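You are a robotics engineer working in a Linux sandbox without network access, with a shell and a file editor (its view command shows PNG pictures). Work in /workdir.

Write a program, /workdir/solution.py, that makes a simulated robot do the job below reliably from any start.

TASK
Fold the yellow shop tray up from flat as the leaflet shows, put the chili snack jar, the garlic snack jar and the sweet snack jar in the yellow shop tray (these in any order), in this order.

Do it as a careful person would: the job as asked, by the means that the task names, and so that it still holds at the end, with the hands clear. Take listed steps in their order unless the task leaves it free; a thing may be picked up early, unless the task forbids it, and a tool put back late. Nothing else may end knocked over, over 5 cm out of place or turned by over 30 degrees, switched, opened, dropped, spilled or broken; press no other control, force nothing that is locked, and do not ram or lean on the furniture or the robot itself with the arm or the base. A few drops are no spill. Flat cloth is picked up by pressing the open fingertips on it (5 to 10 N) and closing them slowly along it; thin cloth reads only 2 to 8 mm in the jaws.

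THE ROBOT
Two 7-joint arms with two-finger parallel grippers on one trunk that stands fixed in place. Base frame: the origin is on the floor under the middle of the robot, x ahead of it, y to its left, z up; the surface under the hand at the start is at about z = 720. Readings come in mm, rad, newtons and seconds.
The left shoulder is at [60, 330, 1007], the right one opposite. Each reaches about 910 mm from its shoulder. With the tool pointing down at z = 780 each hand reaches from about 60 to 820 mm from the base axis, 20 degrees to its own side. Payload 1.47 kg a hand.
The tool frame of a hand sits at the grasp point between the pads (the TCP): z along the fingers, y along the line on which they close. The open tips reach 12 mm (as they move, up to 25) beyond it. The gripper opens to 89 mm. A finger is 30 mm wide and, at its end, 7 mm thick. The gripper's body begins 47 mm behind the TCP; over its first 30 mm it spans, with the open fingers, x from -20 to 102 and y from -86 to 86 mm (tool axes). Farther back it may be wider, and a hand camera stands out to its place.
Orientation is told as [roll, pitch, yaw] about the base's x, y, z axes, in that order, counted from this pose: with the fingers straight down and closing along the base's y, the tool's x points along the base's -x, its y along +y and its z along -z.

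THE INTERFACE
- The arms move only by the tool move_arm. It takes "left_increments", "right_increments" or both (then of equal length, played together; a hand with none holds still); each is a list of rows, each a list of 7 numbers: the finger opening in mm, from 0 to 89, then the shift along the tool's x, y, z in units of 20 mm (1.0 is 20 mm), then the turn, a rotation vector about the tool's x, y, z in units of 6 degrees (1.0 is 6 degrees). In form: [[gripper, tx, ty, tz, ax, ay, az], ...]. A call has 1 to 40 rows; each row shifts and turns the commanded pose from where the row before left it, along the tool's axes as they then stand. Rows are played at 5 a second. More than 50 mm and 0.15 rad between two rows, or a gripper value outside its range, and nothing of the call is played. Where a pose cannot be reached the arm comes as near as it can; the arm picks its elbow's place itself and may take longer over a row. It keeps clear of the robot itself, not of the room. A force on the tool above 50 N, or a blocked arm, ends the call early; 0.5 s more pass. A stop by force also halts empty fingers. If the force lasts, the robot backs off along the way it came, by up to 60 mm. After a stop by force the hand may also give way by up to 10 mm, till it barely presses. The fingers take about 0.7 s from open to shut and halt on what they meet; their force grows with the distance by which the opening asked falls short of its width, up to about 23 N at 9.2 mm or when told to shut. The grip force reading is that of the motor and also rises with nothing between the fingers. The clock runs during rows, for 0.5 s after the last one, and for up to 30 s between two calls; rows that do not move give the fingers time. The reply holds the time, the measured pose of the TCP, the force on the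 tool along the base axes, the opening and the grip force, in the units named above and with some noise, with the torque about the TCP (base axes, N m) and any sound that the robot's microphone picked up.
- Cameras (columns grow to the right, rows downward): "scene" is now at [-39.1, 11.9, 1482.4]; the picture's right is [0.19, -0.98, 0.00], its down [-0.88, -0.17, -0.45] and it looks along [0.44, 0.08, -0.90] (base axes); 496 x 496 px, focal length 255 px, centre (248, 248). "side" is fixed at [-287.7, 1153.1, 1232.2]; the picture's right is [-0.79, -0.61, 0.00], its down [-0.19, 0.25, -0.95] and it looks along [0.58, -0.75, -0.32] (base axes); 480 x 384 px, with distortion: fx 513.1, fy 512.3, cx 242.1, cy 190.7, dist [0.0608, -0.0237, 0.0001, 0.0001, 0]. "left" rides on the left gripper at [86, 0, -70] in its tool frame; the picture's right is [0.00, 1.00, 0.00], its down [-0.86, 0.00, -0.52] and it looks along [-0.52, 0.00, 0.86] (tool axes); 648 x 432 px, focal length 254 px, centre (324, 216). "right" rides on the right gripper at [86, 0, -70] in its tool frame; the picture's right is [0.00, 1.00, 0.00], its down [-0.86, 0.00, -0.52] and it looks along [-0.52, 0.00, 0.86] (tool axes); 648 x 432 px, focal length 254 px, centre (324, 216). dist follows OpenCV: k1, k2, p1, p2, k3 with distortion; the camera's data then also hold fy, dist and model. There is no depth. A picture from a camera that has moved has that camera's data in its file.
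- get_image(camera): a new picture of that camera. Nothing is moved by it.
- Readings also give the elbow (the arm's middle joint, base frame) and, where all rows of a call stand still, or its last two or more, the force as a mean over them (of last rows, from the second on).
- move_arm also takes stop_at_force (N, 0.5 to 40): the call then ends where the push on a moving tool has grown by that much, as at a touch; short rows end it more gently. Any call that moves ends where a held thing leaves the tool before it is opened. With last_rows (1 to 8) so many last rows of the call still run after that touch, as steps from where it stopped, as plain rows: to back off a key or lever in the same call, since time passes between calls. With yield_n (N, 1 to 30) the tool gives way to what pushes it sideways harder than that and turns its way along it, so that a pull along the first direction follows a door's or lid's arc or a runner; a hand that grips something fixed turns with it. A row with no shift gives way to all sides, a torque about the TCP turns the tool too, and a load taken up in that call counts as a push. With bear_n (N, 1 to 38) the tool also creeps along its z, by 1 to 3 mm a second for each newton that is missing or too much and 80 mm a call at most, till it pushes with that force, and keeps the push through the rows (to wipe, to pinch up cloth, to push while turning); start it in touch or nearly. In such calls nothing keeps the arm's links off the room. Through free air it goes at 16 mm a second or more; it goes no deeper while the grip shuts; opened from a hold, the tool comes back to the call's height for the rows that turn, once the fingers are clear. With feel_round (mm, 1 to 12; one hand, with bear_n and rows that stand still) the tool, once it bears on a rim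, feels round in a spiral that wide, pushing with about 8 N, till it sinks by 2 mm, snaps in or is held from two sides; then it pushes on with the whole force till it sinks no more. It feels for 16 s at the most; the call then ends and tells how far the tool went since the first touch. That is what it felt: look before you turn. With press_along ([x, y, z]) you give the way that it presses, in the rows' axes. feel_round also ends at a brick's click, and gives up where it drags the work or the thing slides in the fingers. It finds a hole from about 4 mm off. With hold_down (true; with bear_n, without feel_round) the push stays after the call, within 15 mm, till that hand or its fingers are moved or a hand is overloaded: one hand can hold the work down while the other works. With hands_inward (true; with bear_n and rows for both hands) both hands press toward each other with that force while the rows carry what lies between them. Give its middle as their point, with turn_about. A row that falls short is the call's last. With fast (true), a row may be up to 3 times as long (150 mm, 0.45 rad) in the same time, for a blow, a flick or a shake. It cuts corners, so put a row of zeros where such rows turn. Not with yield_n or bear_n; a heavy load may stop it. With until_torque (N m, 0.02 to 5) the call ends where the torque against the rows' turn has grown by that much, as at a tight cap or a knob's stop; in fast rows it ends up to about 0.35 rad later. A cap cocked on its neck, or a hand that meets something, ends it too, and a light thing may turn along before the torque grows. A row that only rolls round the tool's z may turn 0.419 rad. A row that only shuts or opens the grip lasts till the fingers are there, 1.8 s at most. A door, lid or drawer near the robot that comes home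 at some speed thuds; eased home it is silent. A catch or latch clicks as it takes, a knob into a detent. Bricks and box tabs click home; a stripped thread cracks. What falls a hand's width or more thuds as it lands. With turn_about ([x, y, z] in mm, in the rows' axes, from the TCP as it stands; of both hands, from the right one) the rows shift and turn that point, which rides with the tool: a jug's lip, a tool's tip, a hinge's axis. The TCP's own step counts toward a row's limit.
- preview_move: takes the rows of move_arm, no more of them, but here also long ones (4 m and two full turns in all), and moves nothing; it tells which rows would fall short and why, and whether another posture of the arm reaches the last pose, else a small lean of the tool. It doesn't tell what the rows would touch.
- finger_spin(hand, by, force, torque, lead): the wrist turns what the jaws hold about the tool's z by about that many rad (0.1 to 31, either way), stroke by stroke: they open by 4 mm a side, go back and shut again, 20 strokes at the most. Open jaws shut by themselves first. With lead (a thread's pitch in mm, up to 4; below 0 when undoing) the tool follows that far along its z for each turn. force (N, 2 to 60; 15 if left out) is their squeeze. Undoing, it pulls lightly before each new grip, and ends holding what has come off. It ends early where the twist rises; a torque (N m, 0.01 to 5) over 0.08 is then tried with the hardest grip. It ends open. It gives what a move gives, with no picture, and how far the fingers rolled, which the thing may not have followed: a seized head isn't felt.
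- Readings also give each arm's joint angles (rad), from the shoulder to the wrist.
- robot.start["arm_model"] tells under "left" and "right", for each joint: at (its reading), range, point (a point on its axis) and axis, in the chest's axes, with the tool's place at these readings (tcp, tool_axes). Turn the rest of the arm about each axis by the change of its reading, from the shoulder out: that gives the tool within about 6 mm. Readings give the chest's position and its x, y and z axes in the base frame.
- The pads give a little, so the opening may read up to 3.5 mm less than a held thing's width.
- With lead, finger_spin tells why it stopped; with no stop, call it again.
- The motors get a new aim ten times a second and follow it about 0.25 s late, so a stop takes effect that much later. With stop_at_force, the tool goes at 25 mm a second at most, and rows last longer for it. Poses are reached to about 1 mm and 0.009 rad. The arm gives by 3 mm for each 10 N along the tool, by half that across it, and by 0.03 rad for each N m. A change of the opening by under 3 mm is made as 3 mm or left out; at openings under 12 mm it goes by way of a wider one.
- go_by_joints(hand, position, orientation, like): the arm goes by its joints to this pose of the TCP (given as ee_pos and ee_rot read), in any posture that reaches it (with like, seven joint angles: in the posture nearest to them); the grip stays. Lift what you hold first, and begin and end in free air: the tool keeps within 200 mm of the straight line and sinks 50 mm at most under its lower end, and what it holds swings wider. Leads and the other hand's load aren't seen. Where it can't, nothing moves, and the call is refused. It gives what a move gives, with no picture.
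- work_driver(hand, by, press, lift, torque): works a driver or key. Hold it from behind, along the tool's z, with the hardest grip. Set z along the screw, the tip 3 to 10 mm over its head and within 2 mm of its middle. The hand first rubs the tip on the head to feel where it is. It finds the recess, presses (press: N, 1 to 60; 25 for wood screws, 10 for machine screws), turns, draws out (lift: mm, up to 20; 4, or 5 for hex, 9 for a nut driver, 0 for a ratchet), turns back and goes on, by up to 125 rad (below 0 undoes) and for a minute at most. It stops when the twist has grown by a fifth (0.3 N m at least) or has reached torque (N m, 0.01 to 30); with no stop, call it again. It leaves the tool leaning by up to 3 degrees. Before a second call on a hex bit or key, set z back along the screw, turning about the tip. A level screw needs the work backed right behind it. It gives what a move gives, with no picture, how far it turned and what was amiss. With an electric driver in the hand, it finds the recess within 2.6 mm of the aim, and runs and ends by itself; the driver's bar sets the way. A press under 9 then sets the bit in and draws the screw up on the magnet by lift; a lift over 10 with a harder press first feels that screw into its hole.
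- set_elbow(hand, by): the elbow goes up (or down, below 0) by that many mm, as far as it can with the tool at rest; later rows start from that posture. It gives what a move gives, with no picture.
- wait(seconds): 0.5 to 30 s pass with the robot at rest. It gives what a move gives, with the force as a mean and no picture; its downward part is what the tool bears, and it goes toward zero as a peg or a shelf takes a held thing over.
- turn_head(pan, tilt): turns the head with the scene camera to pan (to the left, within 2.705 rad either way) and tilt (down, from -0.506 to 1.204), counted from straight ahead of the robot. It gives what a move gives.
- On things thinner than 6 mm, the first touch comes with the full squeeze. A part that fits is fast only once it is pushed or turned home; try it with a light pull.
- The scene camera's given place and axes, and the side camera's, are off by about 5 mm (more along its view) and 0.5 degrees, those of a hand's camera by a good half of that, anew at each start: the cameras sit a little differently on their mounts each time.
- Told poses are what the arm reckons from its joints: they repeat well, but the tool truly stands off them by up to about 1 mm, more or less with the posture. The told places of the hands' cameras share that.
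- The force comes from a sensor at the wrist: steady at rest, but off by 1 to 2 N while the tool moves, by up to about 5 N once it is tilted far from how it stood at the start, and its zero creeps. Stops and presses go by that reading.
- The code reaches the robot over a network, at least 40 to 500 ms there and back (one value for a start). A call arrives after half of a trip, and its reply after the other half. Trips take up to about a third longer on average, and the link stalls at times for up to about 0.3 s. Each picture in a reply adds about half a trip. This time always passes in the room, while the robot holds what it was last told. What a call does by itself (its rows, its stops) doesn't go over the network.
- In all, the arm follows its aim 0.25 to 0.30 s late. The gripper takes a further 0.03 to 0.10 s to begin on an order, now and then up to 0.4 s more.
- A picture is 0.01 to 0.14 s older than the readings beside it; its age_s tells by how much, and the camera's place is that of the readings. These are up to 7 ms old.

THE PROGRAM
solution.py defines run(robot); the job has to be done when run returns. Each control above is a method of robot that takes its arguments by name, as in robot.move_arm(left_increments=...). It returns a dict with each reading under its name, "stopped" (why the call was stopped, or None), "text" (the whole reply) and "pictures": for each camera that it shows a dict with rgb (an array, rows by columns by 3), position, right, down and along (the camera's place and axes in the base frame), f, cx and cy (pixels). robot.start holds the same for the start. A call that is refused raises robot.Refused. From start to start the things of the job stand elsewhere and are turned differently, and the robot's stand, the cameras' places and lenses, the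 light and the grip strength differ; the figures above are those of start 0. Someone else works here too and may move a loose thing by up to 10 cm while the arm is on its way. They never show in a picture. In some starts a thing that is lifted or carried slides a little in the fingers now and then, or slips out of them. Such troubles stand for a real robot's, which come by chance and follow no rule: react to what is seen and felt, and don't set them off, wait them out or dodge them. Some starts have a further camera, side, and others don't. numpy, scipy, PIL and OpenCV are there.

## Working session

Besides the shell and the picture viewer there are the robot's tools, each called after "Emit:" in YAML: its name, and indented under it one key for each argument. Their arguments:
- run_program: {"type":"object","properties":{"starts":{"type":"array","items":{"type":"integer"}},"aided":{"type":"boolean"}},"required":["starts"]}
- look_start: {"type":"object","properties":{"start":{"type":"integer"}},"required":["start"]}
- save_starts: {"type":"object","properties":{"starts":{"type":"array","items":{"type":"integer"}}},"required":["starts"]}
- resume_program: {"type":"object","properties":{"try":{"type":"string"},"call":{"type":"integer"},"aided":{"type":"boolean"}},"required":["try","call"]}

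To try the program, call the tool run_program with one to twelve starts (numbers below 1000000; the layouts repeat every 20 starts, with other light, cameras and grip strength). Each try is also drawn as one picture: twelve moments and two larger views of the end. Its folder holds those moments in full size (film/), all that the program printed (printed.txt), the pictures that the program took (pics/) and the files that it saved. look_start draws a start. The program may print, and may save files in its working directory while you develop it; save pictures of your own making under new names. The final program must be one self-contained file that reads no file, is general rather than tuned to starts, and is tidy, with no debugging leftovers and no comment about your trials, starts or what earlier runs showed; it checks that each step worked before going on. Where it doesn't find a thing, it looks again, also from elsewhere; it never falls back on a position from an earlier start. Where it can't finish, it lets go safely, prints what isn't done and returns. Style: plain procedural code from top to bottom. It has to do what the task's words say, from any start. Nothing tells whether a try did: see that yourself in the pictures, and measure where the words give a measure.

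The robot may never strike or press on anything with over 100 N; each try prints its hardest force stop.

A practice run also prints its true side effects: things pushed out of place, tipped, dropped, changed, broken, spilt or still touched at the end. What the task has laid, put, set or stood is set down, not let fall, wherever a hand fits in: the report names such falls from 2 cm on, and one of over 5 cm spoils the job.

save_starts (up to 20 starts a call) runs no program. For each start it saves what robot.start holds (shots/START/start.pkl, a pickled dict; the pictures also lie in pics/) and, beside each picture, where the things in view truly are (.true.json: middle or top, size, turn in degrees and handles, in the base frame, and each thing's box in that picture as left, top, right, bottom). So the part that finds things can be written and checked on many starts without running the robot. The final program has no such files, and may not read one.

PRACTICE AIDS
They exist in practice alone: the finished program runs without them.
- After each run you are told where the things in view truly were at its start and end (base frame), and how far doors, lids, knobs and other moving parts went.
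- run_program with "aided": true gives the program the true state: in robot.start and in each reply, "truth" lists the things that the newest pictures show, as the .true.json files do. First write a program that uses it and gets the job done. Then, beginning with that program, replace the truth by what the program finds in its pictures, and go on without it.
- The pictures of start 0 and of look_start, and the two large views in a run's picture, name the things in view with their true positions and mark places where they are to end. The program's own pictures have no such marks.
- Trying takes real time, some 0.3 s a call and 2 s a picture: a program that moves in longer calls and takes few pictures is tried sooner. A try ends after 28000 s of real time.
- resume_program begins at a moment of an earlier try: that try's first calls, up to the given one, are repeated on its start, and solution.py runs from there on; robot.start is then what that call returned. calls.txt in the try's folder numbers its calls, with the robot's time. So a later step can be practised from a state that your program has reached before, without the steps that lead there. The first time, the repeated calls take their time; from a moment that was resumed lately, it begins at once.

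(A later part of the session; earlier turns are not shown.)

```bash
cd /workdir && cat src/e_jars.py src/z_aid.py
```

```text
# ---------------------------------------------------------------- the jars

def survey():
    """With the hands aside, find the tray and the jars by the head's camera."""
    move_both({hand: [(np.array([370, job["aside"][hand], TABLE + 270]), None, None, 30)] for hand in HANDS})
    jars, tray_view = {}, None
    for pan, tilt in HEAD_POSES:
        view = head_picture(pan, tilt)
        tray, _, share = search_tray([view])
        if tray_view is None and share > 0.55:
            job["tray"], tray_view = tray, view
        for name in JARS:
            lid = find_lid(view, name, np.mean(list(jars.values()) or [(480, -100)], axis=0),
                           230 if jars else 300)
            if lid is not None:
                jars[name] = lid
        if tray_view is not None and len(jars) == len(JARS):
            job["jars"] = jars
            return tray_view
    raise Trouble("the tray and the three jars are not all to be seen")


def spot(u):
    """Where the lid of a jar is that stands in the tray at u, counted toward the right."""
    origin, base = frame("right")
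    return origin + base @ (u, 2, CARD + JAR_HEIGHT)


def reach(hand, point):
    return np.linalg.norm(point[:2] - SHOULDER[hand])


def choose_grip(hand, name):
    """Axes and opening for taking a jar, with the fingers clear of other jars and of the walls.

    Where there is a choice, the hand's camera keeps to the robot's side, away from the leaflet.
    """
    lid = job["jars"][name]
    if reach(hand, lid) > REACH + 10:
        return camera_toward(unit(np.append(lid[:2] - SHOULDER[hand], 0))), 80
    origin, base = frame(hand)

    def room(grip):
        axes, opening = grip
        fingers = lid + [(x, side * (opening / 2 + y), 0) for x in (-15, 0, 15)
                         for y in (0, 6, 12, 18) for side in (-1, 1)] @ axes.T
        walls = (abs((fingers - origin) @ base)[:, :2] - (EAR_CREASE, WALL_CREASE)).max(1)
        return min(12, abs(walls).min() - CARD,
                   *(np.linalg.norm(fingers - job["jars"][other], axis=1).min() - JAR_RADIUS
                     for other in JARS if other != name))

    return max(((turn(Z, yaw if hand == "left" else -yaw) @ DOWN, opening)
                for opening in (80, 62) for yaw in range(15, 195, 15)), key=room)


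def over_jar(hand, name):
    axes, opening = choose_grip(hand, name)
    travel(hand, aim_for(hand, job["jars"][name] + 50 * Z, axes, opening))
    move(hand, [(None, None, opening, 25), STILL])
    return axes, opening


def sight_jar(hand, name):
    """Find a jar anew, from close by or else by the head's camera; tell by how many mm it lay off."""
    before = job["jars"][name]
    lid = find_lid(picture(hand), name, before, 130)
    for pan, tilt in HEAD_POSES:
        if lid is None:
            park(*HANDS)
            lid = find_lid(head_picture(pan, tilt), name, before, 300)
    if lid is None:
        raise Trouble(f"the {name} jar is not to be seen standing")
    job["jars"][name] = lid
    return np.linalg.norm(lid - before)


def release(hand):
    job["carrier"] = None
    move(hand, [(None, None, max(66, job[hand][2]), 25), STILL])
    rise(hand, 120)


def take_jar(hand, name):
    """Grip a jar by its sides; tell whether it is in the fingers."""
    lid = job["jars"][name]
    axes, opening = over_jar(hand, name)
    move(hand, [aim_for(hand, lid + 14 * Z, axes, opening, step=15)])
    move(hand, [aim_for(hand, lid, axes, opening, lid_point(opening), 5), STILL], stop_at_force=6)
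    if not job["reply"]["stopped"]:
        move(hand, [(None, None, 0, 25), STILL])
        if abs(job["reply"][hand + "_width"] - 2 * JAR_RADIUS) < 6:
            job.update(carrier=hand, way_back=(job[hand][0] + LIFT * Z, job[hand][1], 0, 18))
            return True
    release(hand)
    return False


def lid_point(opening):
    """Where the top of a jar is in the grip, counted from between the tips."""
    return -(tip_depth(opening) + 15) * Z


def stand_jar(hand, name, u):
    """Carry the jar that is held over the tray and lower it at u until it stands on the floor."""
    grip = job[hand][1]

    def carry_to(place):
        wanted = frame(hand)[1] @ camera_toward(-X)[:, 1]
        twist = np.degrees(np.arctan2(np.cross(grip[:, 1], wanted)[2], grip[:, 1] @ wanted))
        aim = aim_for(hand, spot(place) + LIFT * Z, turn(Z, twist) @ grip, 0, lid_point(0), 18)
        move(hand, swing(hand, aim) + [STILL])

    for _ in range(3):
        rise(hand, LIFT + 32)
        # From here the camera sees the tray's right end past the jar.
        hover(lambda: carry_to(160 if hand == "right" else 59), hand)
        carry_to(u)
        height = tip(hand)[2]
        if not touch_down(hand, LIFT - 14, 4, 5):
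            touch_down(hand, 24, 3, 1.5)
        if job["reply"]["stopped"] and height - tip(hand)[2] > LIFT - 36:
            return
    raise Trouble(f"the {name} jar meets something before the tray's floor")


def place_jar(name, u):
    """One go at bringing a jar to its spot. It ends early if the jar is not where it was."""
    lid = job["jars"][name]
    by_right = reach("right", spot(u)) < REACH and reach("right", lid) < reach("left", lid)
    hand = "right" if by_right else "left"
    park(OTHER[hand])
    over_jar(hand, name)
    if sight_jar(hand, name) < 12 and not stands_at(name, u) and take_jar(hand, name):
        try:
            stand_jar(hand, name, u)
        except Slip:
            print(f"The {name} jar slipped out of the fingers.")
        job["jars"][name] = np.append(measured(hand)[0][:2], lid[2])
        release(hand)
        sight_jar(hand, name)


def stands_at(name, u):
    return np.linalg.norm(job["jars"][name] - spot(u)) < 8


def check_jars():
    """With the hands aside, see by the head's camera whether the jars are where they were."""
    park(*HANDS)
    view = head_picture(*HEAD_POSES[0])
    for name, before in job["jars"].items():
        lid = find_lid(view, name, before, 130)
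        if lid is None:
            hand = min(HANDS, key=lambda hand: reach(hand, before))
            over_jar(hand, name)
            sight_jar(hand, name)
            park(hand)
        elif np.linalg.norm(lid - before) > 15:
            job["jars"][name] = lid


def fill_tray():
    """Fill the spots from the left, each with the jar that the left hand reaches best."""
    checked, job["undone"] = False, ["the jars are not in the tray"]
    check_jars()
    job["posture"]["left"] = FAR
    travel("left", job["left"])
    for _ in range(24):
        empty = [u for u in SPOTS if not any(stands_at(name, u) for name in JARS)]
        loose = [name for name in JARS if not any(stands_at(name, u) for u in SPOTS)]
        job["undone"] = [f"the {name} jar is not in the tray" for name in loose]
        if loose:
            place_jar(min(loose, key=lambda name: reach("left", job["jars"][name])), empty[0])
        elif checked:
            return
        else:
            job["undone"] = ["the filled tray is not checked"]
            hover(lambda: stand_by(*HANDS), *HANDS)
            check_jars()
        checked = not loose
    raise Trouble("the jars do not stay in their spots")


# ---------------------------------------------------------------- the job

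def let_go():
    """Put a jar that is still held back where it stood, and take the hands off the work."""
    for hand in HANDS:
        try:
            if job["carrier"] == hand:
                rise(hand, LIFT + 32)
                move(hand, swing(hand, job["way_back"]) + [STILL])
                touch_down(hand, LIFT + 10, 3, 3)
                release(hand)
            let_up(hand)
            park(hand)
        except (Trouble, job["robot"].Refused) as trouble:
            job["carrier"] = None
            print(f"The {hand} hand could not be taken clear: {trouble}.")


def run(robot):
    job.update(robot=robot, start=robot.start, reply=robot.start, clicks=0, carrier=None,
               aside={"left": 363, "right": -340}, posture={"left": NEAR, "right": FAR},
               errors={camera: np.zeros(6) for camera in (*HANDS, "scene")},
               tray=dict(dict.fromkeys(FOLDS, 0.0), x=450.0, y=0.0, yaw=-90.0),
               undone=["the tray is not folded", "the jars are not in it"])
    for hand in HANDS:
        job[hand] = measured(hand) + (89,)
    try:
        front = table_front(survey())
        jars_y = np.median([lid[1] for lid in job["jars"].values()])
        job.update(workplace=(max(front + 143, 370), jars_y + 345, -88),
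                   aside={"left": jars_y + 640, "right": jars_y - 300})
        make_room()
        calibrate()
        fold_tray()
        fill_tray()
        print("Done: the tray is folded and the three jars stand in it.")
    except (Trouble, robot.Refused) as trouble:
        print(f"Not done: {'; '.join(job['undone'])} ({trouble}).")
        let_go()


# ================= development hooks
import sys, time, pickle, traceback
np.set_printoptions(precision=1, suppress=True, linewidth=220)
NAMES = {'back wall':('wall','left'),'front wall':('wall','right'),'left back ear':('ear','left',-1),'left front ear':('ear','left',1),'right front ear':('ear','right',-1),'right back ear':('ear','right',1)}
for _h in HANDS:
    for _k,_n in enumerate(('outer wall','wall top','inner wall')): NAMES[_h+' '+_n]=('flap',_h,_k)
PIV={'':(0,0),'back wall':(0,56.5),'front wall':(0,-56.5),'left outer wall':(-108.2,0),'right outer wall':(108.2,0)}
D={'T':{},'n':0,'log':[]}
def short(k): return k[0][0]+k[1][0].upper()+(str(k[2]) if len(k)>2 else '')
def balls(p,R,g):
    B=np.array([[0,s*y,z,r] for s in (1,-1) for y,z,r in ((g/2+5,0,18),(38+g*.31,-50,24),(16,-85,40))]+[[0,0,-135,42],[0,0,-190,42],[0,0,-250,45],[84,0,-75,28],[65,0,-125,25]],float)
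    return p+B[:,:3]@R.T,B[:,3]
def caller(): return '>'.join(f.name for f in traceback.extract_stack() if f.name in globals() and f.name not in ('run','move','move_both','caller','fold_tray','wrap','picture'))
def swivel(r,h):
    s=np.append(SHOULDER[h],1007); w=np.array(r[h+'_ee_pos'])+[0,0,247]; w[:2]-=76*unit(w[:2]-s[:2]); d=unit(w-s); l=unit(np.cross(Z,d)); e=np.array(r[h+'_elbow'])-s
    return np.degrees(np.arctan2(e@l,e@np.cross(d,l)))*(1 if h=='left' else -1)
class Spy:
    def __init__(s,r): s.r=r; s.start=r.start; s.Refused=r.Refused
    def __getattr__(s,name):
        def call(**k):
            r=getattr(s.r,name)(**k); D['n']+=1; D['t']=r.get('time',D.get('t',0))
            if name=='get_image':
                D['T'].update({t['name']:t for t in r.get('truth',[])}); r['pictures'][k['camera']]['call']=D['n']
            if name=='go_by_joints': print('   j',D['n'],r['time'],caller(),k['hand'],np.round(r[k['hand']+'_joint angles'],1).tolist(),'dq %.2f dp %.1f'%(abs(np.subtract(k['like'],r[k['hand']+'_joint angles'])).max(),np.linalg.norm(np.subtract(k['position'],r[k['hand']+'_ee_pos']))),'sw %.0f'%swivel(r,k['hand']),r['stopped'])
            if name=='move_arm':
                D['T']={}; job['reply']=r
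                ex=[l[:230] for l in r['text'].split('\n') if not l.startswith(('left_','right_','time','chest','head','stops so far','left joints','right joints')) and 'as much as was asked' not in l]
                (a,p),(b,q)=[balls(*measured(h),r[h+'_width']) for h in HANDS]; m=(np.linalg.norm(a[:,None]-b,axis=2)-p[:,None]-q).min()
                print('   m',D['n'],r['time'],caller(),*['%s %s F%s g%.0f s%.0f q%.1f,%.2f'%(h[0],tip(h,(0,0,tip_depth(r[h+'_width'])-tip_depth(job[h][2]))),force(h),r[h+'_width'],swivel(r,h),*r[h+'_joint angles'][:2]) for h in HANDS if h+'_increments' in k],'CLOSE %.0f'%m if m<8 else '')
                if ex: print('NOTE',D['n'],caller(),ex)
            return r
        return call
def true_place():
    A=[];B=[]
    for n,t in D['T'].items():
        if n.startswith('yellow') and n[17:] in PIV: A.append(PIV[n[17:]]); B.append(t.get('pivot',t['centre'])[:2])
    if len(A)<2: return None
    A=np.array(A,float);B=np.array(B,float); ang=np.degrees(np.angle((((B-B.mean(0))@[1,1j])*((A-A.mean(0))@[1,-1j])).sum()))
    return np.r_[B.mean(0)-turn(Z,ang)[:2,:2]@A.mean(0),ang]
def wrap(name,after):
    f=globals()[name]
    def g(*a,**k):
        r=f(*a,**k); after(r,*a,**k); return r
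    globals()[name]=g
def after_fit(r,views,tray,cameras=()):
    p=true_place(); t=r[0]; e=np.array([t[k] for k in PLACE]); tr={NAMES[n[17:]]:x['now'] for n,x in D['T'].items() if n[17:] in NAMES}
    print('FIT',D['n'],caller(),''.join(v['name'][0] for v in views),'%.2f'%r[2],e,'err %s'%(e-p) if p is not None else '',' '.join('%s %.0f'%(short(k),t[k])+('/%.0f'%tr[k] if k in tr else '') for k in FOLDS if t[k]>3 or tr.get(k,0)>3))
    if len(views)>5: print('CAL',r[1])
    D['log'].append(('fit',[(v['call'],v['name']) for v in views],dict(tray),dict(job['errors']),p,tr))
wrap('fit',after_fit)
def after_ear(r,view,hand,side):
    print('EAR',D['n'],hand,side,r,[x['now'] for n,x in D['T'].items() if NAMES.get(n[17:])==('ear',hand,side)]); D['log'].append(('ear',view['call'],hand,side,dict(job['tray']),dict(job['errors'])))
wrap('ear_angle',after_ear)
def after_lid(r,view,name,around,span):
    t=D['T'].get(name+' snack jar',{}).get('centre'); print('LID',D['n'],view['name'],name,'%.1f'%job.get('score',0),r,t); D['log'].append(('lid',view['call'],view['name'],name,around,span,dict(job['errors']),t))
wrap('find_lid',after_lid)
for _f in ('fold_wall','fold_ears','raise_flap','brace','close_end','place_jar'):
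    def _w(f=globals()[_f],n=_f):
        def g(*a,**k):
            print('STEP',D['n'],D.get('t'),n,a); D['log'].append(('job',D['n'],pickle.dumps({k:v for k,v in job.items() if k not in ('robot','reply','views','start')}|{'start':{k:job['start'][k] for k in ('arm_model','chest position')}}))); return f(*a,**k)
        return g
    globals()[_f]=_w()
real_run=run
def run(robot):
    out=sys.stdout; sys.stdout=open('trace.txt','w')
    try: real_run(Spy(robot))
    except Trouble as e: print('TROUBLE',e)
    except Exception: print('TROUBLE',traceback.format_exc().replace('\n',' | ')[-600:])
    finally:
        pickle.dump(D['log'],open('log.pkl','wb')); print('END',D['n'],D['t'],job['clicks']); sys.stdout.close(); sys.stdout=out
    print(''.join(l for l in open('trace.txt') if l.startswith(('TROUBLE','END','Not','Done'))))
```

Emit:
run_program:
  starts: [21,25,30,33,34,36,37,39]
  aided: true

```text
start 21: the program ran to its end; ended at 560 s after 301 calls; force stops 0; side effects: none; picture: runs/046_start21/film.png
truly, at the start (base frame, mm): yellow shop tray middle [503.0, 183.0, 721.0], turned -84.0 degrees; chili snack jar middle [553.0, -129.0, 758.0], turned -83.0 degrees; yellow shop tray inside top [507.0, 183.0, 723.0], turned -84.0 degrees; garlic snack jar middle [466.0, -139.0, 758.0], turned -83.0 degrees; sweet snack jar middle [378.0, -150.0, 758.0], turned -83.0 degrees; jar board middle [466.0, -139.0, 726.0], turned -83.0 degrees; yellow shop tray right inner wall middle [522.0, -11.0, 721.0], turned to -0.0 degrees (shut 90.0, open 0.0); yellow shop tray front wall middle [421.0, 175.0, 721.0], turned to -0.0 degrees (shut 90.0, open 0.0); yellow shop tray right wall top middle [519.0, 19.0, 721.0], turned to -0.0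 degrees (shut 90.0, open 0.0); yellow shop tray right front ear middle [435.0, 46.0, 721.0], turned to 0.0 degrees (shut 90.0, open 0.0); yellow shop tray right outer wall middle [516.0, 48.0, 721.0], turned to 0.0 degrees (shut 90.0, open 0.0); yellow shop tray left front ear middle [409.0, 304.0, 721.0], turned to -0.0 degrees (shut 90.0, open 0.0); yellow shop tray back wall middle [586.0, 191.0, 721.0], turned to -0.0 degrees (shut 90.0, open 0.0); yellow shop tray left outer wall middle [490.0, 317.0, 721.0], turned to 0.0 degrees (shut 90.0, open 0.0); yellow shop tray left wall top middle [487.0, 347.0, 721.0], turned to -0.0 degrees (shut 90.0, open 0.0); yellow shop tray right back ear middle [597.0, 62.0, 721.0], turned to -0.0 degrees (shut 90.0, open 0.0)
truly, at the end (base frame, mm): yellow shop tray middle [425.0, 197.0, 721.0], turned -84.0 degrees; chili snack jar middle [432.0, 138.0, 757.0], turned -152.0 degrees; yellow shop tray inside top [429.0, 197.0, 723.0], turned -84.0 degrees; garlic snack jar middle [429.0, 195.0, 757.0], turned -152.0 degrees; sweet snack jar middle [422.0, 253.0, 757.0], turned -153.0 degrees; dish cloth middle [381.0, -451.0, 723.0], its own corners [[444.0, -507.0, 721.0], [445.0, -500.0, 723.0], [442.0, -500.0, 724.0], [439.0, -505.0, 725.0]], 27% lying open; yellow shop tray left wall top middle [414.0, 302.0, 775.0], turned to 82.7 degrees (shut 90.0, open 0.0); food container middle [560.0, -440.0, 746.0], turned 94.0 degrees; yellow shop tray left outer wall middle [414.0, 305.0, 748.0], turned to 89.5 degrees (shut 90.0, open 0.0); yellow shop tray left back ear middle [446.0, 305.0, 747.0], turned to 89.5 degrees (shut 90.0, open 0.0); yellow shop tray left inner wall middle [415.0, 298.0, 749.0], turned to 96.4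 degrees (shut 90.0, open 0.0); yellow shop tray left front ear middle [383.0, 298.0, 747.0], turned to 89.5 degrees (shut 90.0, open 0.0); pastry brush middle [595.0, 690.0, 726.0], turned -94.0 degrees; yellow shop tray back wall middle [481.0, 203.0, 748.0], turned to 89.4 degrees (shut 90.0, open 0.0); yellow shop tray front wall middle [368.0, 191.0, 748.0], turned to 89.4 degrees (shut 90.0, open 0.0); jar board middle [466.0, -139.0, 726.0], turned -83.0 degrees
truly, parts that move: yellow shop tray right inner wall turns from 90 (shut) to 0 (open) degrees: -0 at the start, -0 to 104.2 on the way, 98.3 at the end; yellow shop tray front wall turns from 90 (shut) to 0 (open) degrees: -0 at the start, -0 to 135.3 on the way, 89.4 at the end; yellow shop tray right wall top turns from 90 (shut) to 0 (open) degrees: -0 at the start, -0 to 99.2 on the way, 80.8 at the end; yellow shop tray right front ear turns from 90 (shut) to 0 (open) degrees: 0 at the start, -1.8 to 163.7 on the way, 89.5 at the end; yellow shop tray right outer wall turns from 90 (shut) to 0 (open) degrees: 0 at the start, 0 to 90.5 on the way, 89.5 at the end; yellow shop tray left front ear turns from 90 (shut) to 0 (open) degrees: -0 at the start, -1.8 to 165.7 on the way, 89.5 at the end; yellow shop tray back wall turns from 90 (shut) to 0 (open) degrees: -0 at the start, -0 to 135.7 on the way, 89.4 at the end; yellow shop tray left outer wall turns from 90 (shut) to 0 (open) degrees: 0 at the start, 0 to 90.5 on the way, 89.5 at the end
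Done: the tray is folded and the three jars stand in it.
END 301 559.5 4

start 25: the program ran to its end; ended at 579 s after 308 calls; force stops 0; side effects: none; picture: runs/046_start25/film.png
truly, at the start (base frame, mm): yellow shop tray middle [481.0, 245.0, 721.0], turned -99.0 degrees; chili snack jar middle [552.0, -106.0, 758.0], turned -90.0 degrees; yellow shop tray inside top [485.0, 245.0, 723.0], turned -99.0 degrees; garlic snack jar middle [464.0, -106.0, 758.0], turned -90.0 degrees; sweet snack jar middle [376.0, -106.0, 758.0], turned -90.0 degrees; jar board middle [464.0, -106.0, 726.0], turned -90.0 degrees; yellow shop tray right inner wall middle [451.0, 54.0, 721.0], turned to -0.0 degrees (shut 90.0, open 0.0); yellow shop tray front wall middle [399.0, 259.0, 721.0], turned to -0.0 degrees (shut 90.0, open 0.0); yellow shop tray right wall top middle [455.0, 83.0, 721.0], turned to -0.0 degrees (shut 90.0, open 0.0); yellow shop tray left front ear middle [421.0, 386.0, 721.0], turned to -0.0 degrees (shut 90.0, open 0.0); yellow shop tray right front ear middle [380.0, 130.0, 721.0], turned to 0.0 degrees (shut 90.0, open 0.0); yellow shop tray right outer wall middle [460.0, 112.0, 721.0], turned to 0.0 degrees (shut 90.0, open 0.0); food container middle [560.0, -390.0, 746.0], turned 94.0 degrees; dish cloth middle [381.0, -401.0, 723.0], its own corners [[444.0, -457.0, 721.0], [445.0, -450.0, 723.0], [442.0, -450.0, 724.0], [439.0, -455.0, 725.0]], 27% lying open; yellow shop tray right back ear middle [541.0, 104.0, 721.0], turned to -0.0 degrees (shut 90.0, open 0.0); yellow shop tray left outer wall middle [503.0, 379.0, 721.0], turned to 0.0 degrees (shut 90.0, open 0.0)
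truly, at the end (base frame, mm): yellow shop tray middle [412.0, 241.0, 721.0], turned -86.0 degrees; chili snack jar middle [420.0, 181.0, 757.0], turned -162.0 degrees; yellow shop tray inside top [416.0, 241.0, 723.0], turned -86.0 degrees; garlic snack jar middle [414.0, 242.0, 757.0], turned -161.0 degrees; sweet snack jar middle [413.0, 300.0, 757.0], turned -12.0 degrees; dish cloth middle [381.0, -401.0, 723.0], its own corners [[444.0, -457.0, 721.0], [445.0, -450.0, 723.0], [442.0, -450.0, 724.0], [439.0, -455.0, 725.0]], 27% lying open; yellow shop tray left wall top middle [405.0, 346.0, 775.0], turned to 82.7 degrees (shut 90.0, open 0.0); food container middle [560.0, -390.0, 746.0], turned 94.0 degrees; yellow shop tray left outer wall middle [405.0, 349.0, 748.0], turned to 89.5 degrees (shut 90.0, open 0.0); yellow shop tray left back ear middle [437.0, 347.0, 747.0], turned to 89.5 degrees (shut 90.0, open 0.0); yellow shop tray left inner wall middle [405.0, 342.0, 749.0], turned to 96.5 degrees (shut 90.0, open 0.0); yellow shop tray left front ear middle [373.0, 343.0, 747.0], turned to 89.5 degrees (shut 90.0, open 0.0); pastry brush middle [595.0, 740.0, 726.0], turned -94.0 degrees; yellow shop tray back wall middle [469.0, 244.0, 748.0], turned to 89.4 degrees (shut 90.0, open 0.0); yellow shop tray front wall middle [355.0, 237.0, 748.0], turned to 89.4 degrees (shut 90.0, open 0.0); jar board middle [464.0, -106.0, 726.0], turned -90.0 degrees
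truly, parts that move: yellow shop tray right inner wall turns from 90 (shut) to 0 (open) degrees: -0 at the start, -0 to 99.6 on the way, 97.8 at the end; yellow shop tray front wall turns from 90 (shut) to 0 (open) degrees: -0 at the start, -0 to 135 on the way, 89.4 at the end; yellow shop tray right wall top turns from 90 (shut) to 0 (open) degrees: -0 at the start, -0 to 99.3 on the way, 81.3 at the end; yellow shop tray left front ear turns from 90 (shut) to 0 (open) degrees: -0 at the start, -1.4 to 163.4 on the way, 89.5 at the end; yellow shop tray right front ear turns from 90 (shut) to 0 (open) degrees: 0 at the start, -1.4 to 162 on the way, 89.5 at the end; yellow shop tray right outer wall turns from 90 (shut) to 0 (open) degrees: 0 at the start, -0.1 to 90.5 on the way, 89.5 at the end; yellow shop tray right back ear turns from 90 (shut) to 0 (open) degrees: -0 at the start, -2.8 to 162.8 on the way, 89.5 at the end; yellow shop tray left outer wall turns from 90 (shut) to 0 (open) degrees: 0 at the start, 0 to 90.5 on the way, 89.5 at the end
Done: the tray is folded and the three jars stand in it.
END 308 579.2 4

start 30: the program ran to its end; ended at 594 s after 316 calls; force stops 0; side effects: none; picture: runs/046_start30/film.png
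truly, at the start (base frame, mm): yellow shop tray middle [530.0, 193.0, 721.0], turned -100.0 degrees; chili snack jar middle [607.0, -143.0, 758.0], turned -85.0 degrees; yellow shop tray inside top [534.0, 192.0, 723.0], turned -100.0 degrees; garlic snack jar middle [519.0, -152.0, 758.0], turned -85.0 degrees; sweet snack jar middle [432.0, -160.0, 758.0], turned -85.0 degrees; jar board middle [519.0, -152.0, 726.0], turned -85.0 degrees; yellow shop tray front wall middle [448.0, 207.0, 721.0], turned to -0.0 degrees (shut 90.0, open 0.0); yellow shop tray right inner wall middle [497.0, 1.0, 721.0], turned to -0.0 degrees (shut 90.0, open 0.0); yellow shop tray left front ear middle [471.0, 334.0, 721.0], turned to -0.0 degrees (shut 90.0, open 0.0); yellow shop tray right wall top middle [502.0, 30.0, 721.0], turned to -0.0 degrees (shut 90.0, open 0.0); yellow shop tray right front ear middle [427.0, 79.0, 721.0], turned to 0.0 degrees (shut 90.0, open 0.0); yellow shop tray right outer wall middle [507.0, 59.0, 721.0], turned to 0.0 degrees (shut 90.0, open 0.0); yellow shop tray left outer wall middle [553.0, 326.0, 721.0], turned to 0.0 degrees (shut 90.0, open 0.0); yellow shop tray left wall top middle [558.0, 355.0, 721.0], turned to -0.0 degrees (shut 90.0, open 0.0); yellow shop tray back wall middle [612.0, 178.0, 721.0], turned to -0.0 degrees (shut 90.0, open 0.0); yellow shop tray right back ear middle [588.0, 51.0, 721.0], turned to -0.0 degrees (shut 90.0, open 0.0)
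truly, at the end (base frame, mm): yellow shop tray middle [468.0, 194.0, 721.0], turned -85.0 degrees; chili snack jar middle [477.0, 134.0, 757.0], turned -155.0 degrees; yellow shop tray inside top [472.0, 195.0, 723.0], turned -85.0 degrees; garlic snack jar middle [471.0, 192.0, 757.0], turned -155.0 degrees; sweet snack jar middle [465.0, 252.0, 757.0], turned -4.0 degrees; dish cloth middle [431.0, -451.0, 723.0], its own corners [[494.0, -507.0, 721.0], [495.0, -500.0, 723.0], [492.0, -500.0, 724.0], [489.0, -505.0, 725.0]], 27% lying open; yellow shop tray left wall top middle [458.0, 299.0, 775.0], turned to 80.6 degrees (shut 90.0, open 0.0); yellow shop tray left outer wall middle [458.0, 302.0, 748.0], turned to 89.5 degrees (shut 90.0, open 0.0); yellow shop tray left front ear middle [426.0, 296.0, 747.0], turned to 89.5 degrees (shut 90.0, open 0.0); yellow shop tray left inner wall middle [458.0, 295.0, 750.0], turned to 98.5 degrees (shut 90.0, open 0.0); yellow shop tray left back ear middle [490.0, 302.0, 747.0], turned to 89.5 degrees (shut 90.0, open 0.0); food container middle [610.0, -440.0, 746.0], turned 94.0 degrees; yellow shop tray front wall middle [411.0, 189.0, 748.0], turned to 89.4 degrees (shut 90.0, open 0.0); yellow shop tray back wall middle [524.0, 199.0, 748.0], turned to 89.4 degrees (shut 90.0, open 0.0); pastry brush middle [645.0, 690.0, 726.0], turned -94.0 degrees; jar board middle [519.0, -152.0, 726.0], turned -85.0 degrees
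truly, parts that move: yellow shop tray front wall turns from 90 (shut) to 0 (open) degrees: -0 at the start, -0 to 135.3 on the way, 89.4 at the end; yellow shop tray right inner wall turns from 90 (shut) to 0 (open) degrees: -0 at the start, -0 to 101.7 on the way, 97.8 at the end; yellow shop tray left front ear turns from 90 (shut) to 0 (open) degrees: -0 at the start, -1.8 to 162.7 on the way, 89.5 at the end; yellow shop tray right wall top turns from 90 (shut) to 0 (open) degrees: -0 at the start, -0 to 99.3 on the way, 81.3 at the end; yellow shop tray right front ear turns from 90 (shut) to 0 (open) degrees: 0 at the start, -1.8 to 163.6 on the way, 89.5 at the end; yellow shop tray right outer wall turns from 90 (shut) to 0 (open) degrees: 0 at the start, 0 to 90.5 on the way, 89.5 at the end; yellow shop tray left outer wall turns from 90 (shut) to 0 (open) degrees: 0 at the start, 0 to 90.5 on the way, 89.5 at the end; yellow shop tray left wall top turns from 90 (shut) to 0 (open) degrees: -0 at the start, -0 to 99.3 on the way, 80.6 at the end
Done: the tray is folded and the three jars stand in it.
END 316 593.4 4

start 33: the program ran to its end; ended at 634 s after 320 calls; force stops 0; side effects: none; picture: runs/046_start33/film.png
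truly, at the start (base frame, mm): yellow shop tray middle [491.0, 167.0, 721.0], turned -110.0 degrees; chili snack jar middle [607.0, -154.0, 758.0], turned -95.0 degrees; yellow shop tray inside top [495.0, 165.0, 723.0], turned -110.0 degrees; garlic snack jar middle [519.0, -147.0, 758.0], turned -95.0 degrees; sweet snack jar middle [431.0, -140.0, 758.0], turned -95.0 degrees; jar board middle [519.0, -147.0, 726.0], turned -95.0 degrees; yellow shop tray front wall middle [413.0, 196.0, 721.0], turned to -0.0 degrees (shut 90.0, open 0.0); yellow shop tray right front ear middle [369.0, 74.0, 721.0], turned to 0.0 degrees (shut 90.0, open 0.0); yellow shop tray right outer wall middle [444.0, 40.0, 721.0], turned to 0.0 degrees (shut 90.0, open 0.0); yellow shop tray left front ear middle [460.0, 317.0, 721.0], turned to -0.0 degrees (shut 90.0, open 0.0); yellow shop tray back wall middle [569.0, 138.0, 721.0], turned to -0.0 degrees (shut 90.0, open 0.0); yellow shop tray left outer wall middle [538.0, 293.0, 721.0], turned to 0.0 degrees (shut 90.0, open 0.0); yellow shop tray right wall top middle [433.0, 12.0, 721.0], turned to -0.0 degrees (shut 90.0, open 0.0); yellow shop tray right inner wall middle [423.0, -15.0, 721.0], turned to -0.0 degrees (shut 90.0, open 0.0); yellow shop tray right back ear middle [522.0, 17.0, 721.0], turned to -0.0 degrees (shut 90.0, open 0.0); yellow shop tray left wall top middle [548.0, 321.0, 721.0], turned to -0.0 degrees (shut 90.0, open 0.0)
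truly, at the end (base frame, mm): yellow shop tray middle [461.0, 199.0, 721.0], turned -86.0 degrees; chili snack jar middle [469.0, 138.0, 757.0], turned -142.0 degrees; yellow shop tray inside top [465.0, 199.0, 723.0], turned -86.0 degrees; garlic snack jar middle [463.0, 199.0, 757.0], turned -166.0 degrees; sweet snack jar middle [460.0, 258.0, 757.0], turned -17.0 degrees; dish cloth middle [431.0, -451.0, 723.0], its own corners [[494.0, -507.0, 721.0], [495.0, -500.0, 723.0], [492.0, -500.0, 724.0], [489.0, -505.0, 725.0]], 27% lying open; yellow shop tray left wall top middle [453.0, 304.0, 775.0], turned to 80.9 degrees (shut 90.0, open 0.0); yellow shop tray left outer wall middle [453.0, 307.0, 748.0], turned to 89.5 degrees (shut 90.0, open 0.0); yellow shop tray left front ear middle [421.0, 302.0, 747.0], turned to 89.5 degrees (shut 90.0, open 0.0); yellow shop tray left inner wall middle [454.0, 300.0, 750.0], turned to 98.2 degrees (shut 90.0, open 0.0); yellow shop tray left back ear middle [485.0, 306.0, 747.0], turned to 89.5 degrees (shut 90.0, open 0.0); food container middle [610.0, -440.0, 746.0], turned 94.0 degrees; yellow shop tray front wall middle [404.0, 195.0, 748.0], turned to 89.4 degrees (shut 90.0, open 0.0); yellow shop tray back wall middle [518.0, 203.0, 748.0], turned to 89.4 degrees (shut 90.0, open 0.0); pastry brush middle [645.0, 690.0, 726.0], turned -94.0 degrees; jar board middle [519.0, -147.0, 726.0], turned -95.0 degrees
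truly, parts that move: yellow shop tray front wall turns from 90 (shut) to 0 (open) degrees: -0 at the start, -0 to 135.7 on the way, 89.4 at the end; yellow shop tray right front ear turns from 90 (shut) to 0 (open) degrees: 0 at the start, -2.5 to 165 on the way, 89.5 at the end; yellow shop tray right outer wall turns from 90 (shut) to 0 (open) degrees: 0 at the start, 0 to 90.5 on the way, 89.5 at the end; yellow shop tray left front ear turns from 90 (shut) to 0 (open) degrees: -0 at the start, -2.5 to 165 on the way, 89.5 at the end; yellow shop tray back wall turns from 90 (shut) to 0 (open) degrees: -0 at the start, -0 to 135.4 on the way, 89.4 at the end; yellow shop tray left outer wall turns from 90 (shut) to 0 (open) degrees: 0 at the start, 0 to 90.5 on the way, 89.5 at the end; yellow shop tray right wall top turns from 90 (shut) to 0 (open) degrees: -0 at the start, -0 to 99.4 on the way, 81 at the end; yellow shop tray right inner wall turns from 90 (shut) to 0 (open) degrees: -0 at the start, -0 to 101.2 on the way, 98.1 at the end
Done: the tray is folded and the three jars stand in it.
END 320 633.4 4

start 34: the program ran to its end; ended at 621 s after 302 calls; force stops 0; side effects: none; picture: runs/046_start34/film.png
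truly, at the start (base frame, mm): yellow shop tray middle [514.0, 243.0, 721.0], turned -89.0 degrees; chili snack jar middle [611.0, -96.0, 758.0], turned -95.0 degrees; yellow shop tray inside top [518.0, 243.0, 723.0], turned -89.0 degrees; garlic snack jar middle [524.0, -88.0, 758.0], turned -95.0 degrees; sweet snack jar middle [436.0, -81.0, 758.0], turned -95.0 degrees; yellow shop tray front wall middle [431.0, 242.0, 721.0], turned to -0.0 degrees (shut 90.0, open 0.0); jar board middle [524.0, -88.0, 726.0], turned -95.0 degrees; yellow shop tray right front ear middle [433.0, 113.0, 721.0], turned to 0.0 degrees (shut 90.0, open 0.0); yellow shop tray left front ear middle [431.0, 372.0, 721.0], turned to -0.0 degrees (shut 90.0, open 0.0); yellow shop tray right outer wall middle [515.0, 108.0, 721.0], turned to 0.0 degrees (shut 90.0, open 0.0); yellow shop tray right inner wall middle [516.0, 49.0, 721.0], turned to -0.0 degrees (shut 90.0, open 0.0); yellow shop tray back wall middle [597.0, 244.0, 721.0], turned to -0.0 degrees (shut 90.0, open 0.0); yellow shop tray left outer wall middle [512.0, 378.0, 721.0], turned to 0.0 degrees (shut 90.0, open 0.0); yellow shop tray right wall top middle [516.0, 78.0, 721.0], turned to -0.0 degrees (shut 90.0, open 0.0); yellow shop tray left wall top middle [512.0, 408.0, 721.0], turned to -0.0 degrees (shut 90.0, open 0.0); yellow shop tray right back ear middle [597.0, 114.0, 721.0], turned to -0.0 degrees (shut 90.0, open 0.0)
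truly, at the end (base frame, mm): yellow shop tray middle [471.0, 267.0, 721.0], turned -87.0 degrees; chili snack jar middle [477.0, 207.0, 757.0], turned -166.0 degrees; yellow shop tray inside top [475.0, 267.0, 723.0], turned -87.0 degrees; garlic snack jar middle [473.0, 267.0, 757.0], turned -17.0 degrees; sweet snack jar middle [470.0, 328.0, 757.0], turned -16.0 degrees; dish cloth middle [431.0, -401.0, 723.0], its own corners [[494.0, -457.0, 721.0], [495.0, -450.0, 723.0], [492.0, -450.0, 724.0], [489.0, -455.0, 725.0]], 27% lying open; yellow shop tray left wall top middle [465.0, 372.0, 775.0], turned to 81.6 degrees (shut 90.0, open 0.0); yellow shop tray left outer wall middle [465.0, 375.0, 748.0], turned to 89.5 degrees (shut 90.0, open 0.0); yellow shop tray left front ear middle [433.0, 370.0, 747.0], turned to 89.5 degrees (shut 90.0, open 0.0); yellow shop tray left inner wall middle [465.0, 368.0, 749.0], turned to 97.6 degrees (shut 90.0, open 0.0); yellow shop tray left back ear middle [497.0, 373.0, 747.0], turned to 89.5 degrees (shut 90.0, open 0.0); food container middle [610.0, -390.0, 746.0], turned 94.0 degrees; yellow shop tray front wall middle [414.0, 263.0, 748.0], turned to 89.4 degrees (shut 90.0, open 0.0); pastry brush middle [645.0, 740.0, 726.0], turned -94.0 degrees; yellow shop tray back wall middle [528.0, 270.0, 748.0], turned to 89.4 degrees (shut 90.0, open 0.0); jar board middle [524.0, -88.0, 726.0], turned -95.0 degrees
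truly, parts that move: yellow shop tray front wall turns from 90 (shut) to 0 (open) degrees: -0 at the start, -0 to 135.6 on the way, 89.4 at the end; yellow shop tray right front ear turns from 90 (shut) to 0 (open) degrees: 0 at the start, -2.3 to 163.6 on the way, 89.5 at the end; yellow shop tray left front ear turns from 90 (shut) to 0 (open) degrees: -0 at the start, -2.3 to 164.2 on the way, 89.5 at the end; yellow shop tray right outer wall turns from 90 (shut) to 0 (open) degrees: 0 at the start, 0 to 90.5 on the way, 89.5 at the end; yellow shop tray right inner wall turns from 90 (shut) to 0 (open) degrees: -0 at the start, -0 to 101.4 on the way, 98.1 at the end; yellow shop tray back wall turns from 90 (shut) to 0 (open) degrees: -0 at the start, -0 to 135.6 on the way, 89.4 at the end; yellow shop tray left outer wall turns from 90 (shut) to 0 (open) degrees: 0 at the start, 0 to 90.5 on the way, 89.5 at the end; yellow shop tray right wall top turns from 90 (shut) to 0 (open) degrees: -0 at the start, -0 to 98.9 on the way, 81 at the end
Done: the tray is folded and the three jars stand in it.
END 302 620.3 4

start 36: the program ran to its end; ended at 615 s after 307 calls; force stops 0; side effects: none; picture: runs/046_start36/film.png
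truly, at the start (base frame, mm): yellow shop tray middle [472.0, 258.0, 721.0], turned -122.0 degrees; chili snack jar middle [562.0, -80.0, 758.0], turned -89.0 degrees; yellow shop tray inside top [475.0, 256.0, 723.0], turned -122.0 degrees; garlic snack jar middle [474.0, -82.0, 758.0], turned -89.0 degrees; sweet snack jar middle [386.0, -84.0, 758.0], turned -89.0 degrees; yellow shop tray left outer wall middle [544.0, 373.0, 721.0], turned to 0.0 degrees (shut 90.0, open 0.0); yellow shop tray left front ear middle [472.0, 412.0, 721.0], turned to -0.0 degrees (shut 90.0, open 0.0); yellow shop tray left wall top middle [560.0, 398.0, 721.0], turned to -0.0 degrees (shut 90.0, open 0.0); yellow shop tray front wall middle [402.0, 303.0, 721.0], turned to -0.0 degrees (shut 90.0, open 0.0); yellow shop tray left inner wall middle [576.0, 423.0, 721.0], turned to -0.0 degrees (shut 90.0, open 0.0); yellow shop tray left back ear middle [610.0, 324.0, 721.0], turned to 0.0 degrees (shut 90.0, open 0.0); yellow shop tray back wall middle [542.0, 214.0, 721.0], turned to -0.0 degrees (shut 90.0, open 0.0); yellow shop tray right front ear middle [334.0, 193.0, 721.0], turned to 0.0 degrees (shut 90.0, open 0.0); yellow shop tray right outer wall middle [400.0, 144.0, 721.0], turned to 0.0 degrees (shut 90.0, open 0.0); jar board middle [474.0, -82.0, 726.0], turned -89.0 degrees; yellow shop tray right back ear middle [472.0, 105.0, 721.0], turned to -0.0 degrees (shut 90.0, open 0.0)
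truly, at the end (base frame, mm): yellow shop tray middle [406.0, 255.0, 721.0], turned -86.0 degrees; chili snack jar middle [414.0, 193.0, 757.0], turned -163.0 degrees; yellow shop tray inside top [410.0, 255.0, 723.0], turned -86.0 degrees; garlic snack jar middle [407.0, 253.0, 757.0], turned -159.0 degrees; sweet snack jar middle [407.0, 313.0, 757.0], turned -10.0 degrees; dish cloth middle [381.0, -401.0, 723.0], its own corners [[444.0, -457.0, 721.0], [445.0, -450.0, 723.0], [442.0, -450.0, 724.0], [439.0, -455.0, 725.0]], 27% lying open; yellow shop tray left wall top middle [399.0, 360.0, 775.0], turned to 81.4 degrees (shut 90.0, open 0.0); food container middle [560.0, -390.0, 746.0], turned 94.0 degrees; yellow shop tray left outer wall middle [399.0, 363.0, 748.0], turned to 89.5 degrees (shut 90.0, open 0.0); yellow shop tray left back ear middle [431.0, 362.0, 747.0], turned to 89.5 degrees (shut 90.0, open 0.0); yellow shop tray left inner wall middle [400.0, 356.0, 749.0], turned to 97.7 degrees (shut 90.0, open 0.0); yellow shop tray left front ear middle [367.0, 357.0, 747.0], turned to 89.5 degrees (shut 90.0, open 0.0); pastry brush middle [595.0, 740.0, 726.0], turned -94.0 degrees; yellow shop tray back wall middle [463.0, 259.0, 748.0], turned to 89.4 degrees (shut 90.0, open 0.0); yellow shop tray front wall middle [350.0, 251.0, 748.0], turned to 89.4 degrees (shut 90.0, open 0.0); jar board middle [474.0, -82.0, 726.0], turned -89.0 degrees
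truly, parts that move: yellow shop tray left outer wall turns from 90 (shut) to 0 (open) degrees: 0 at the start, 0 to 90.5 on the way, 89.5 at the end; yellow shop tray left front ear turns from 90 (shut) to 0 (open) degrees: -0 at the start, -2.3 to 163.6 on the way, 89.5 at the end; yellow shop tray left wall top turns from 90 (shut) to 0 (open) degrees: -0 at the start, -0 to 99.4 on the way, 81.4 at the end; yellow shop tray front wall turns from 90 (shut) to 0 (open) degrees: -0 at the start, -0 to 135.6 on the way, 89.4 at the end; yellow shop tray left inner wall turns from 90 (shut) to 0 (open) degrees: -0 at the start, -0 to 99.5 on the way, 97.7 at the end; yellow shop tray left back ear turns from 90 (shut) to 0 (open) degrees: 0 at the start, -2.6 to 162.6 on the way, 89.5 at the end; yellow shop tray back wall turns from 90 (shut) to 0 (open) degrees: -0 at the start, -0 to 135.8 on the way, 89.4 at the end; yellow shop tray right front ear turns from 90 (shut) to 0 (open) degrees: 0 at the start, -2.3 to 163.8 on the way, 89.5 at the end
Done: the tray is folded and the three jars stand in it.
END 307 615.0 4

start 37: the program ran to its end; ended at 631 s after 320 calls; force stops 0; side effects: none; picture: runs/046_start37/film.png
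truly, at the start (base frame, mm): yellow shop tray middle [554.0, 186.0, 721.0], turned -86.0 degrees; chili snack jar middle [603.0, -137.0, 758.0], turned -87.0 degrees; yellow shop tray inside top [558.0, 186.0, 723.0], turned -86.0 degrees; garlic snack jar middle [515.0, -141.0, 758.0], turned -87.0 degrees; sweet snack jar middle [427.0, -145.0, 758.0], turned -87.0 degrees; yellow shop tray left front ear middle [465.0, 310.0, 721.0], turned to -0.0 degrees (shut 90.0, open 0.0); yellow shop tray front wall middle [471.0, 180.0, 721.0], turned to -0.0 degrees (shut 90.0, open 0.0); yellow shop tray left outer wall middle [546.0, 320.0, 721.0], turned to 0.0 degrees (shut 90.0, open 0.0); jar board middle [515.0, -141.0, 726.0], turned -87.0 degrees; yellow shop tray left wall top middle [544.0, 350.0, 721.0], turned to -0.0 degrees (shut 90.0, open 0.0); yellow shop tray left inner wall middle [542.0, 379.0, 721.0], turned to -0.0 degrees (shut 90.0, open 0.0); yellow shop tray left back ear middle [628.0, 320.0, 721.0], turned to 0.0 degrees (shut 90.0, open 0.0); yellow shop tray back wall middle [637.0, 191.0, 721.0], turned to -0.0 degrees (shut 90.0, open 0.0); yellow shop tray right front ear middle [481.0, 51.0, 721.0], turned to 0.0 degrees (shut 90.0, open 0.0); yellow shop tray right outer wall middle [563.0, 51.0, 721.0], turned to 0.0 degrees (shut 90.0, open 0.0); yellow shop tray right inner wall middle [566.0, -8.0, 721.0], turned to -0.0 degrees (shut 90.0, open 0.0)
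truly, at the end (base frame, mm): yellow shop tray middle [468.0, 208.0, 721.0], turned -85.0 degrees; chili snack jar middle [476.0, 148.0, 757.0], turned -158.0 degrees; yellow shop tray inside top [472.0, 208.0, 723.0], turned -85.0 degrees; garlic snack jar middle [471.0, 207.0, 757.0], turned -175.0 degrees; sweet snack jar middle [466.0, 268.0, 757.0], turned -8.0 degrees; dish cloth middle [431.0, -451.0, 723.0], its own corners [[494.0, -507.0, 721.0], [495.0, -500.0, 723.0], [492.0, -500.0, 724.0], [489.0, -505.0, 725.0]], 27% lying open; yellow shop tray left wall top middle [460.0, 313.0, 775.0], turned to 82.3 degrees (shut 90.0, open 0.0); yellow shop tray left outer wall middle [459.0, 316.0, 748.0], turned to 89.5 degrees (shut 90.0, open 0.0); yellow shop tray left front ear middle [428.0, 310.0, 747.0], turned to 89.5 degrees (shut 90.0, open 0.0); yellow shop tray left inner wall middle [460.0, 309.0, 749.0], turned to 96.8 degrees (shut 90.0, open 0.0); yellow shop tray left back ear middle [492.0, 315.0, 747.0], turned to 89.5 degrees (shut 90.0, open 0.0); food container middle [610.0, -440.0, 746.0], turned 94.0 degrees; yellow shop tray front wall middle [412.0, 203.0, 748.0], turned to 89.4 degrees (shut 90.0, open 0.0); yellow shop tray back wall middle [525.0, 212.0, 748.0], turned to 89.4 degrees (shut 90.0, open 0.0); pastry brush middle [645.0, 690.0, 726.0], turned -94.0 degrees; jar board middle [515.0, -141.0, 726.0], turned -87.0 degrees
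truly, parts that move: yellow shop tray left front ear turns from 90 (shut) to 0 (open) degrees: -0 at the start, -3.1 to 163 on the way, 89.5 at the end; yellow shop tray front wall turns from 90 (shut) to 0 (open) degrees: -0 at the start, -0 to 136.1 on the way, 89.4 at the end; yellow shop tray left outer wall turns from 90 (shut) to 0 (open) degrees: 0 at the start, 0 to 90.5 on the way, 89.5 at the end; yellow shop tray left wall top turns from 90 (shut) to 0 (open) degrees: -0 at the start, -0 to 99.4 on the way, 82.3 at the end; yellow shop tray left inner wall turns from 90 (shut) to 0 (open) degrees: -0 at the start, -0 to 100.9 on the way, 96.8 at the end; yellow shop tray left back ear turns from 90 (shut) to 0 (open) degrees: 0 at the start, -3.2 to 163.3 on the way, 89.5 at the end; yellow shop tray back wall turns from 90 (shut) to 0 (open) degrees: -0 at the start, -0 to 136.1 on the way, 89.4 at the end; yellow shop tray right front ear turns from 90 (shut) to 0 (open) degrees: 0 at the start, -3.1 to 163.6 on the way, 89.5 at the end
Done: the tray is folded and the three jars stand in it.
END 320 630.4 4

start 39: the program ran to its end; ended at 582 s after 298 calls; force stops 0; side effects: none; picture: runs/046_start39/film.png
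truly, at the start (base frame, mm): yellow shop tray middle [529.0, 218.0, 721.0], turned -70.0 degrees; chili snack jar middle [613.0, -108.0, 758.0], turned -94.0 degrees; yellow shop tray inside top [533.0, 219.0, 723.0], turned -70.0 degrees; garlic snack jar middle [525.0, -101.0, 758.0], turned -94.0 degrees; sweet snack jar middle [437.0, -94.0, 758.0], turned -94.0 degrees; jar board middle [525.0, -101.0, 726.0], turned -94.0 degrees; yellow shop tray left outer wall middle [483.0, 345.0, 721.0], turned to 0.0 degrees (shut 90.0, open 0.0); yellow shop tray front wall middle [451.0, 190.0, 721.0], turned to -0.0 degrees (shut 90.0, open 0.0); yellow shop tray left front ear middle [408.0, 312.0, 721.0], turned to -0.0 degrees (shut 90.0, open 0.0); yellow shop tray left wall top middle [473.0, 373.0, 721.0], turned to -0.0 degrees (shut 90.0, open 0.0); yellow shop tray back wall middle [607.0, 246.0, 721.0], turned to -0.0 degrees (shut 90.0, open 0.0); yellow shop tray left back ear middle [562.0, 367.0, 721.0], turned to 0.0 degrees (shut 90.0, open 0.0); yellow shop tray left inner wall middle [464.0, 401.0, 721.0], turned to -0.0 degrees (shut 90.0, open 0.0); yellow shop tray right front ear middle [496.0, 68.0, 721.0], turned to 0.0 degrees (shut 90.0, open 0.0); yellow shop tray right inner wall middle [594.0, 35.0, 721.0], turned to -0.0 degrees (shut 90.0, open 0.0); yellow shop tray right wall top middle [584.0, 62.0, 721.0], turned to -0.0 degrees (shut 90.0, open 0.0)
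truly, at the end (base frame, mm): yellow shop tray middle [468.0, 251.0, 721.0], turned -85.0 degrees; chili snack jar middle [477.0, 193.0, 757.0], turned -165.0 degrees; yellow shop tray inside top [472.0, 251.0, 723.0], turned -85.0 degrees; garlic snack jar middle [469.0, 250.0, 757.0], turned -14.0 degrees; sweet snack jar middle [463.0, 312.0, 757.0], turned -14.0 degrees; dish cloth middle [431.0, -401.0, 723.0], its own corners [[494.0, -457.0, 721.0], [495.0, -450.0, 723.0], [492.0, -450.0, 724.0], [489.0, -455.0, 725.0]], 27% lying open; yellow shop tray left wall top middle [459.0, 356.0, 775.0], turned to 81.5 degrees (shut 90.0, open 0.0); yellow shop tray left outer wall middle [459.0, 359.0, 748.0], turned to 89.5 degrees (shut 90.0, open 0.0); yellow shop tray left front ear middle [427.0, 353.0, 747.0], turned to 89.5 degrees (shut 90.0, open 0.0); yellow shop tray left inner wall middle [459.0, 352.0, 749.0], turned to 97.6 degrees (shut 90.0, open 0.0); yellow shop tray left back ear middle [491.0, 359.0, 747.0], turned to 89.5 degrees (shut 90.0, open 0.0); food container middle [610.0, -390.0, 746.0], turned 94.0 degrees; yellow shop tray front wall middle [412.0, 246.0, 748.0], turned to 89.4 degrees (shut 90.0, open 0.0); yellow shop tray back wall middle [525.0, 256.0, 748.0], turned to 89.4 degrees (shut 90.0, open 0.0); pastry brush middle [645.0, 740.0, 726.0], turned -94.0 degrees; jar board middle [525.0, -101.0, 726.0], turned -94.0 degrees
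truly, parts that move: yellow shop tray left outer wall turns from 90 (shut) to 0 (open) degrees: 0 at the start, 0 to 90.5 on the way, 89.5 at the end; yellow shop tray front wall turns from 90 (shut) to 0 (open) degrees: -0 at the start, -0 to 135.2 on the way, 89.4 at the end; yellow shop tray left front ear turns from 90 (shut) to 0 (open) degrees: -0 at the start, -1.7 to 164.2 on the way, 89.5 at the end; yellow shop tray left wall top turns from 90 (shut) to 0 (open) degrees: -0 at the start, -0 to 99.3 on the way, 81.5 at the end; yellow shop tray back wall turns from 90 (shut) to 0 (open) degrees: -0 at the start, -0 to 136.1 on the way, 89.4 at the end; yellow shop tray left back ear turns from 90 (shut) to 0 (open) degrees: 0 at the start, -3.2 to 162.8 on the way, 89.5 at the end; yellow shop tray left inner wall turns from 90 (shut) to 0 (open) degrees: -0 at the start, -0 to 100.8 on the way, 97.6 at the end; yellow shop tray right front ear turns from 90 (shut) to 0 (open) degrees: 0 at the start, -1.7 to 163.9 on the way, 89.5 at the end
Done: the tray is folded and the three jars stand in it.
END 298 582.2 4
```

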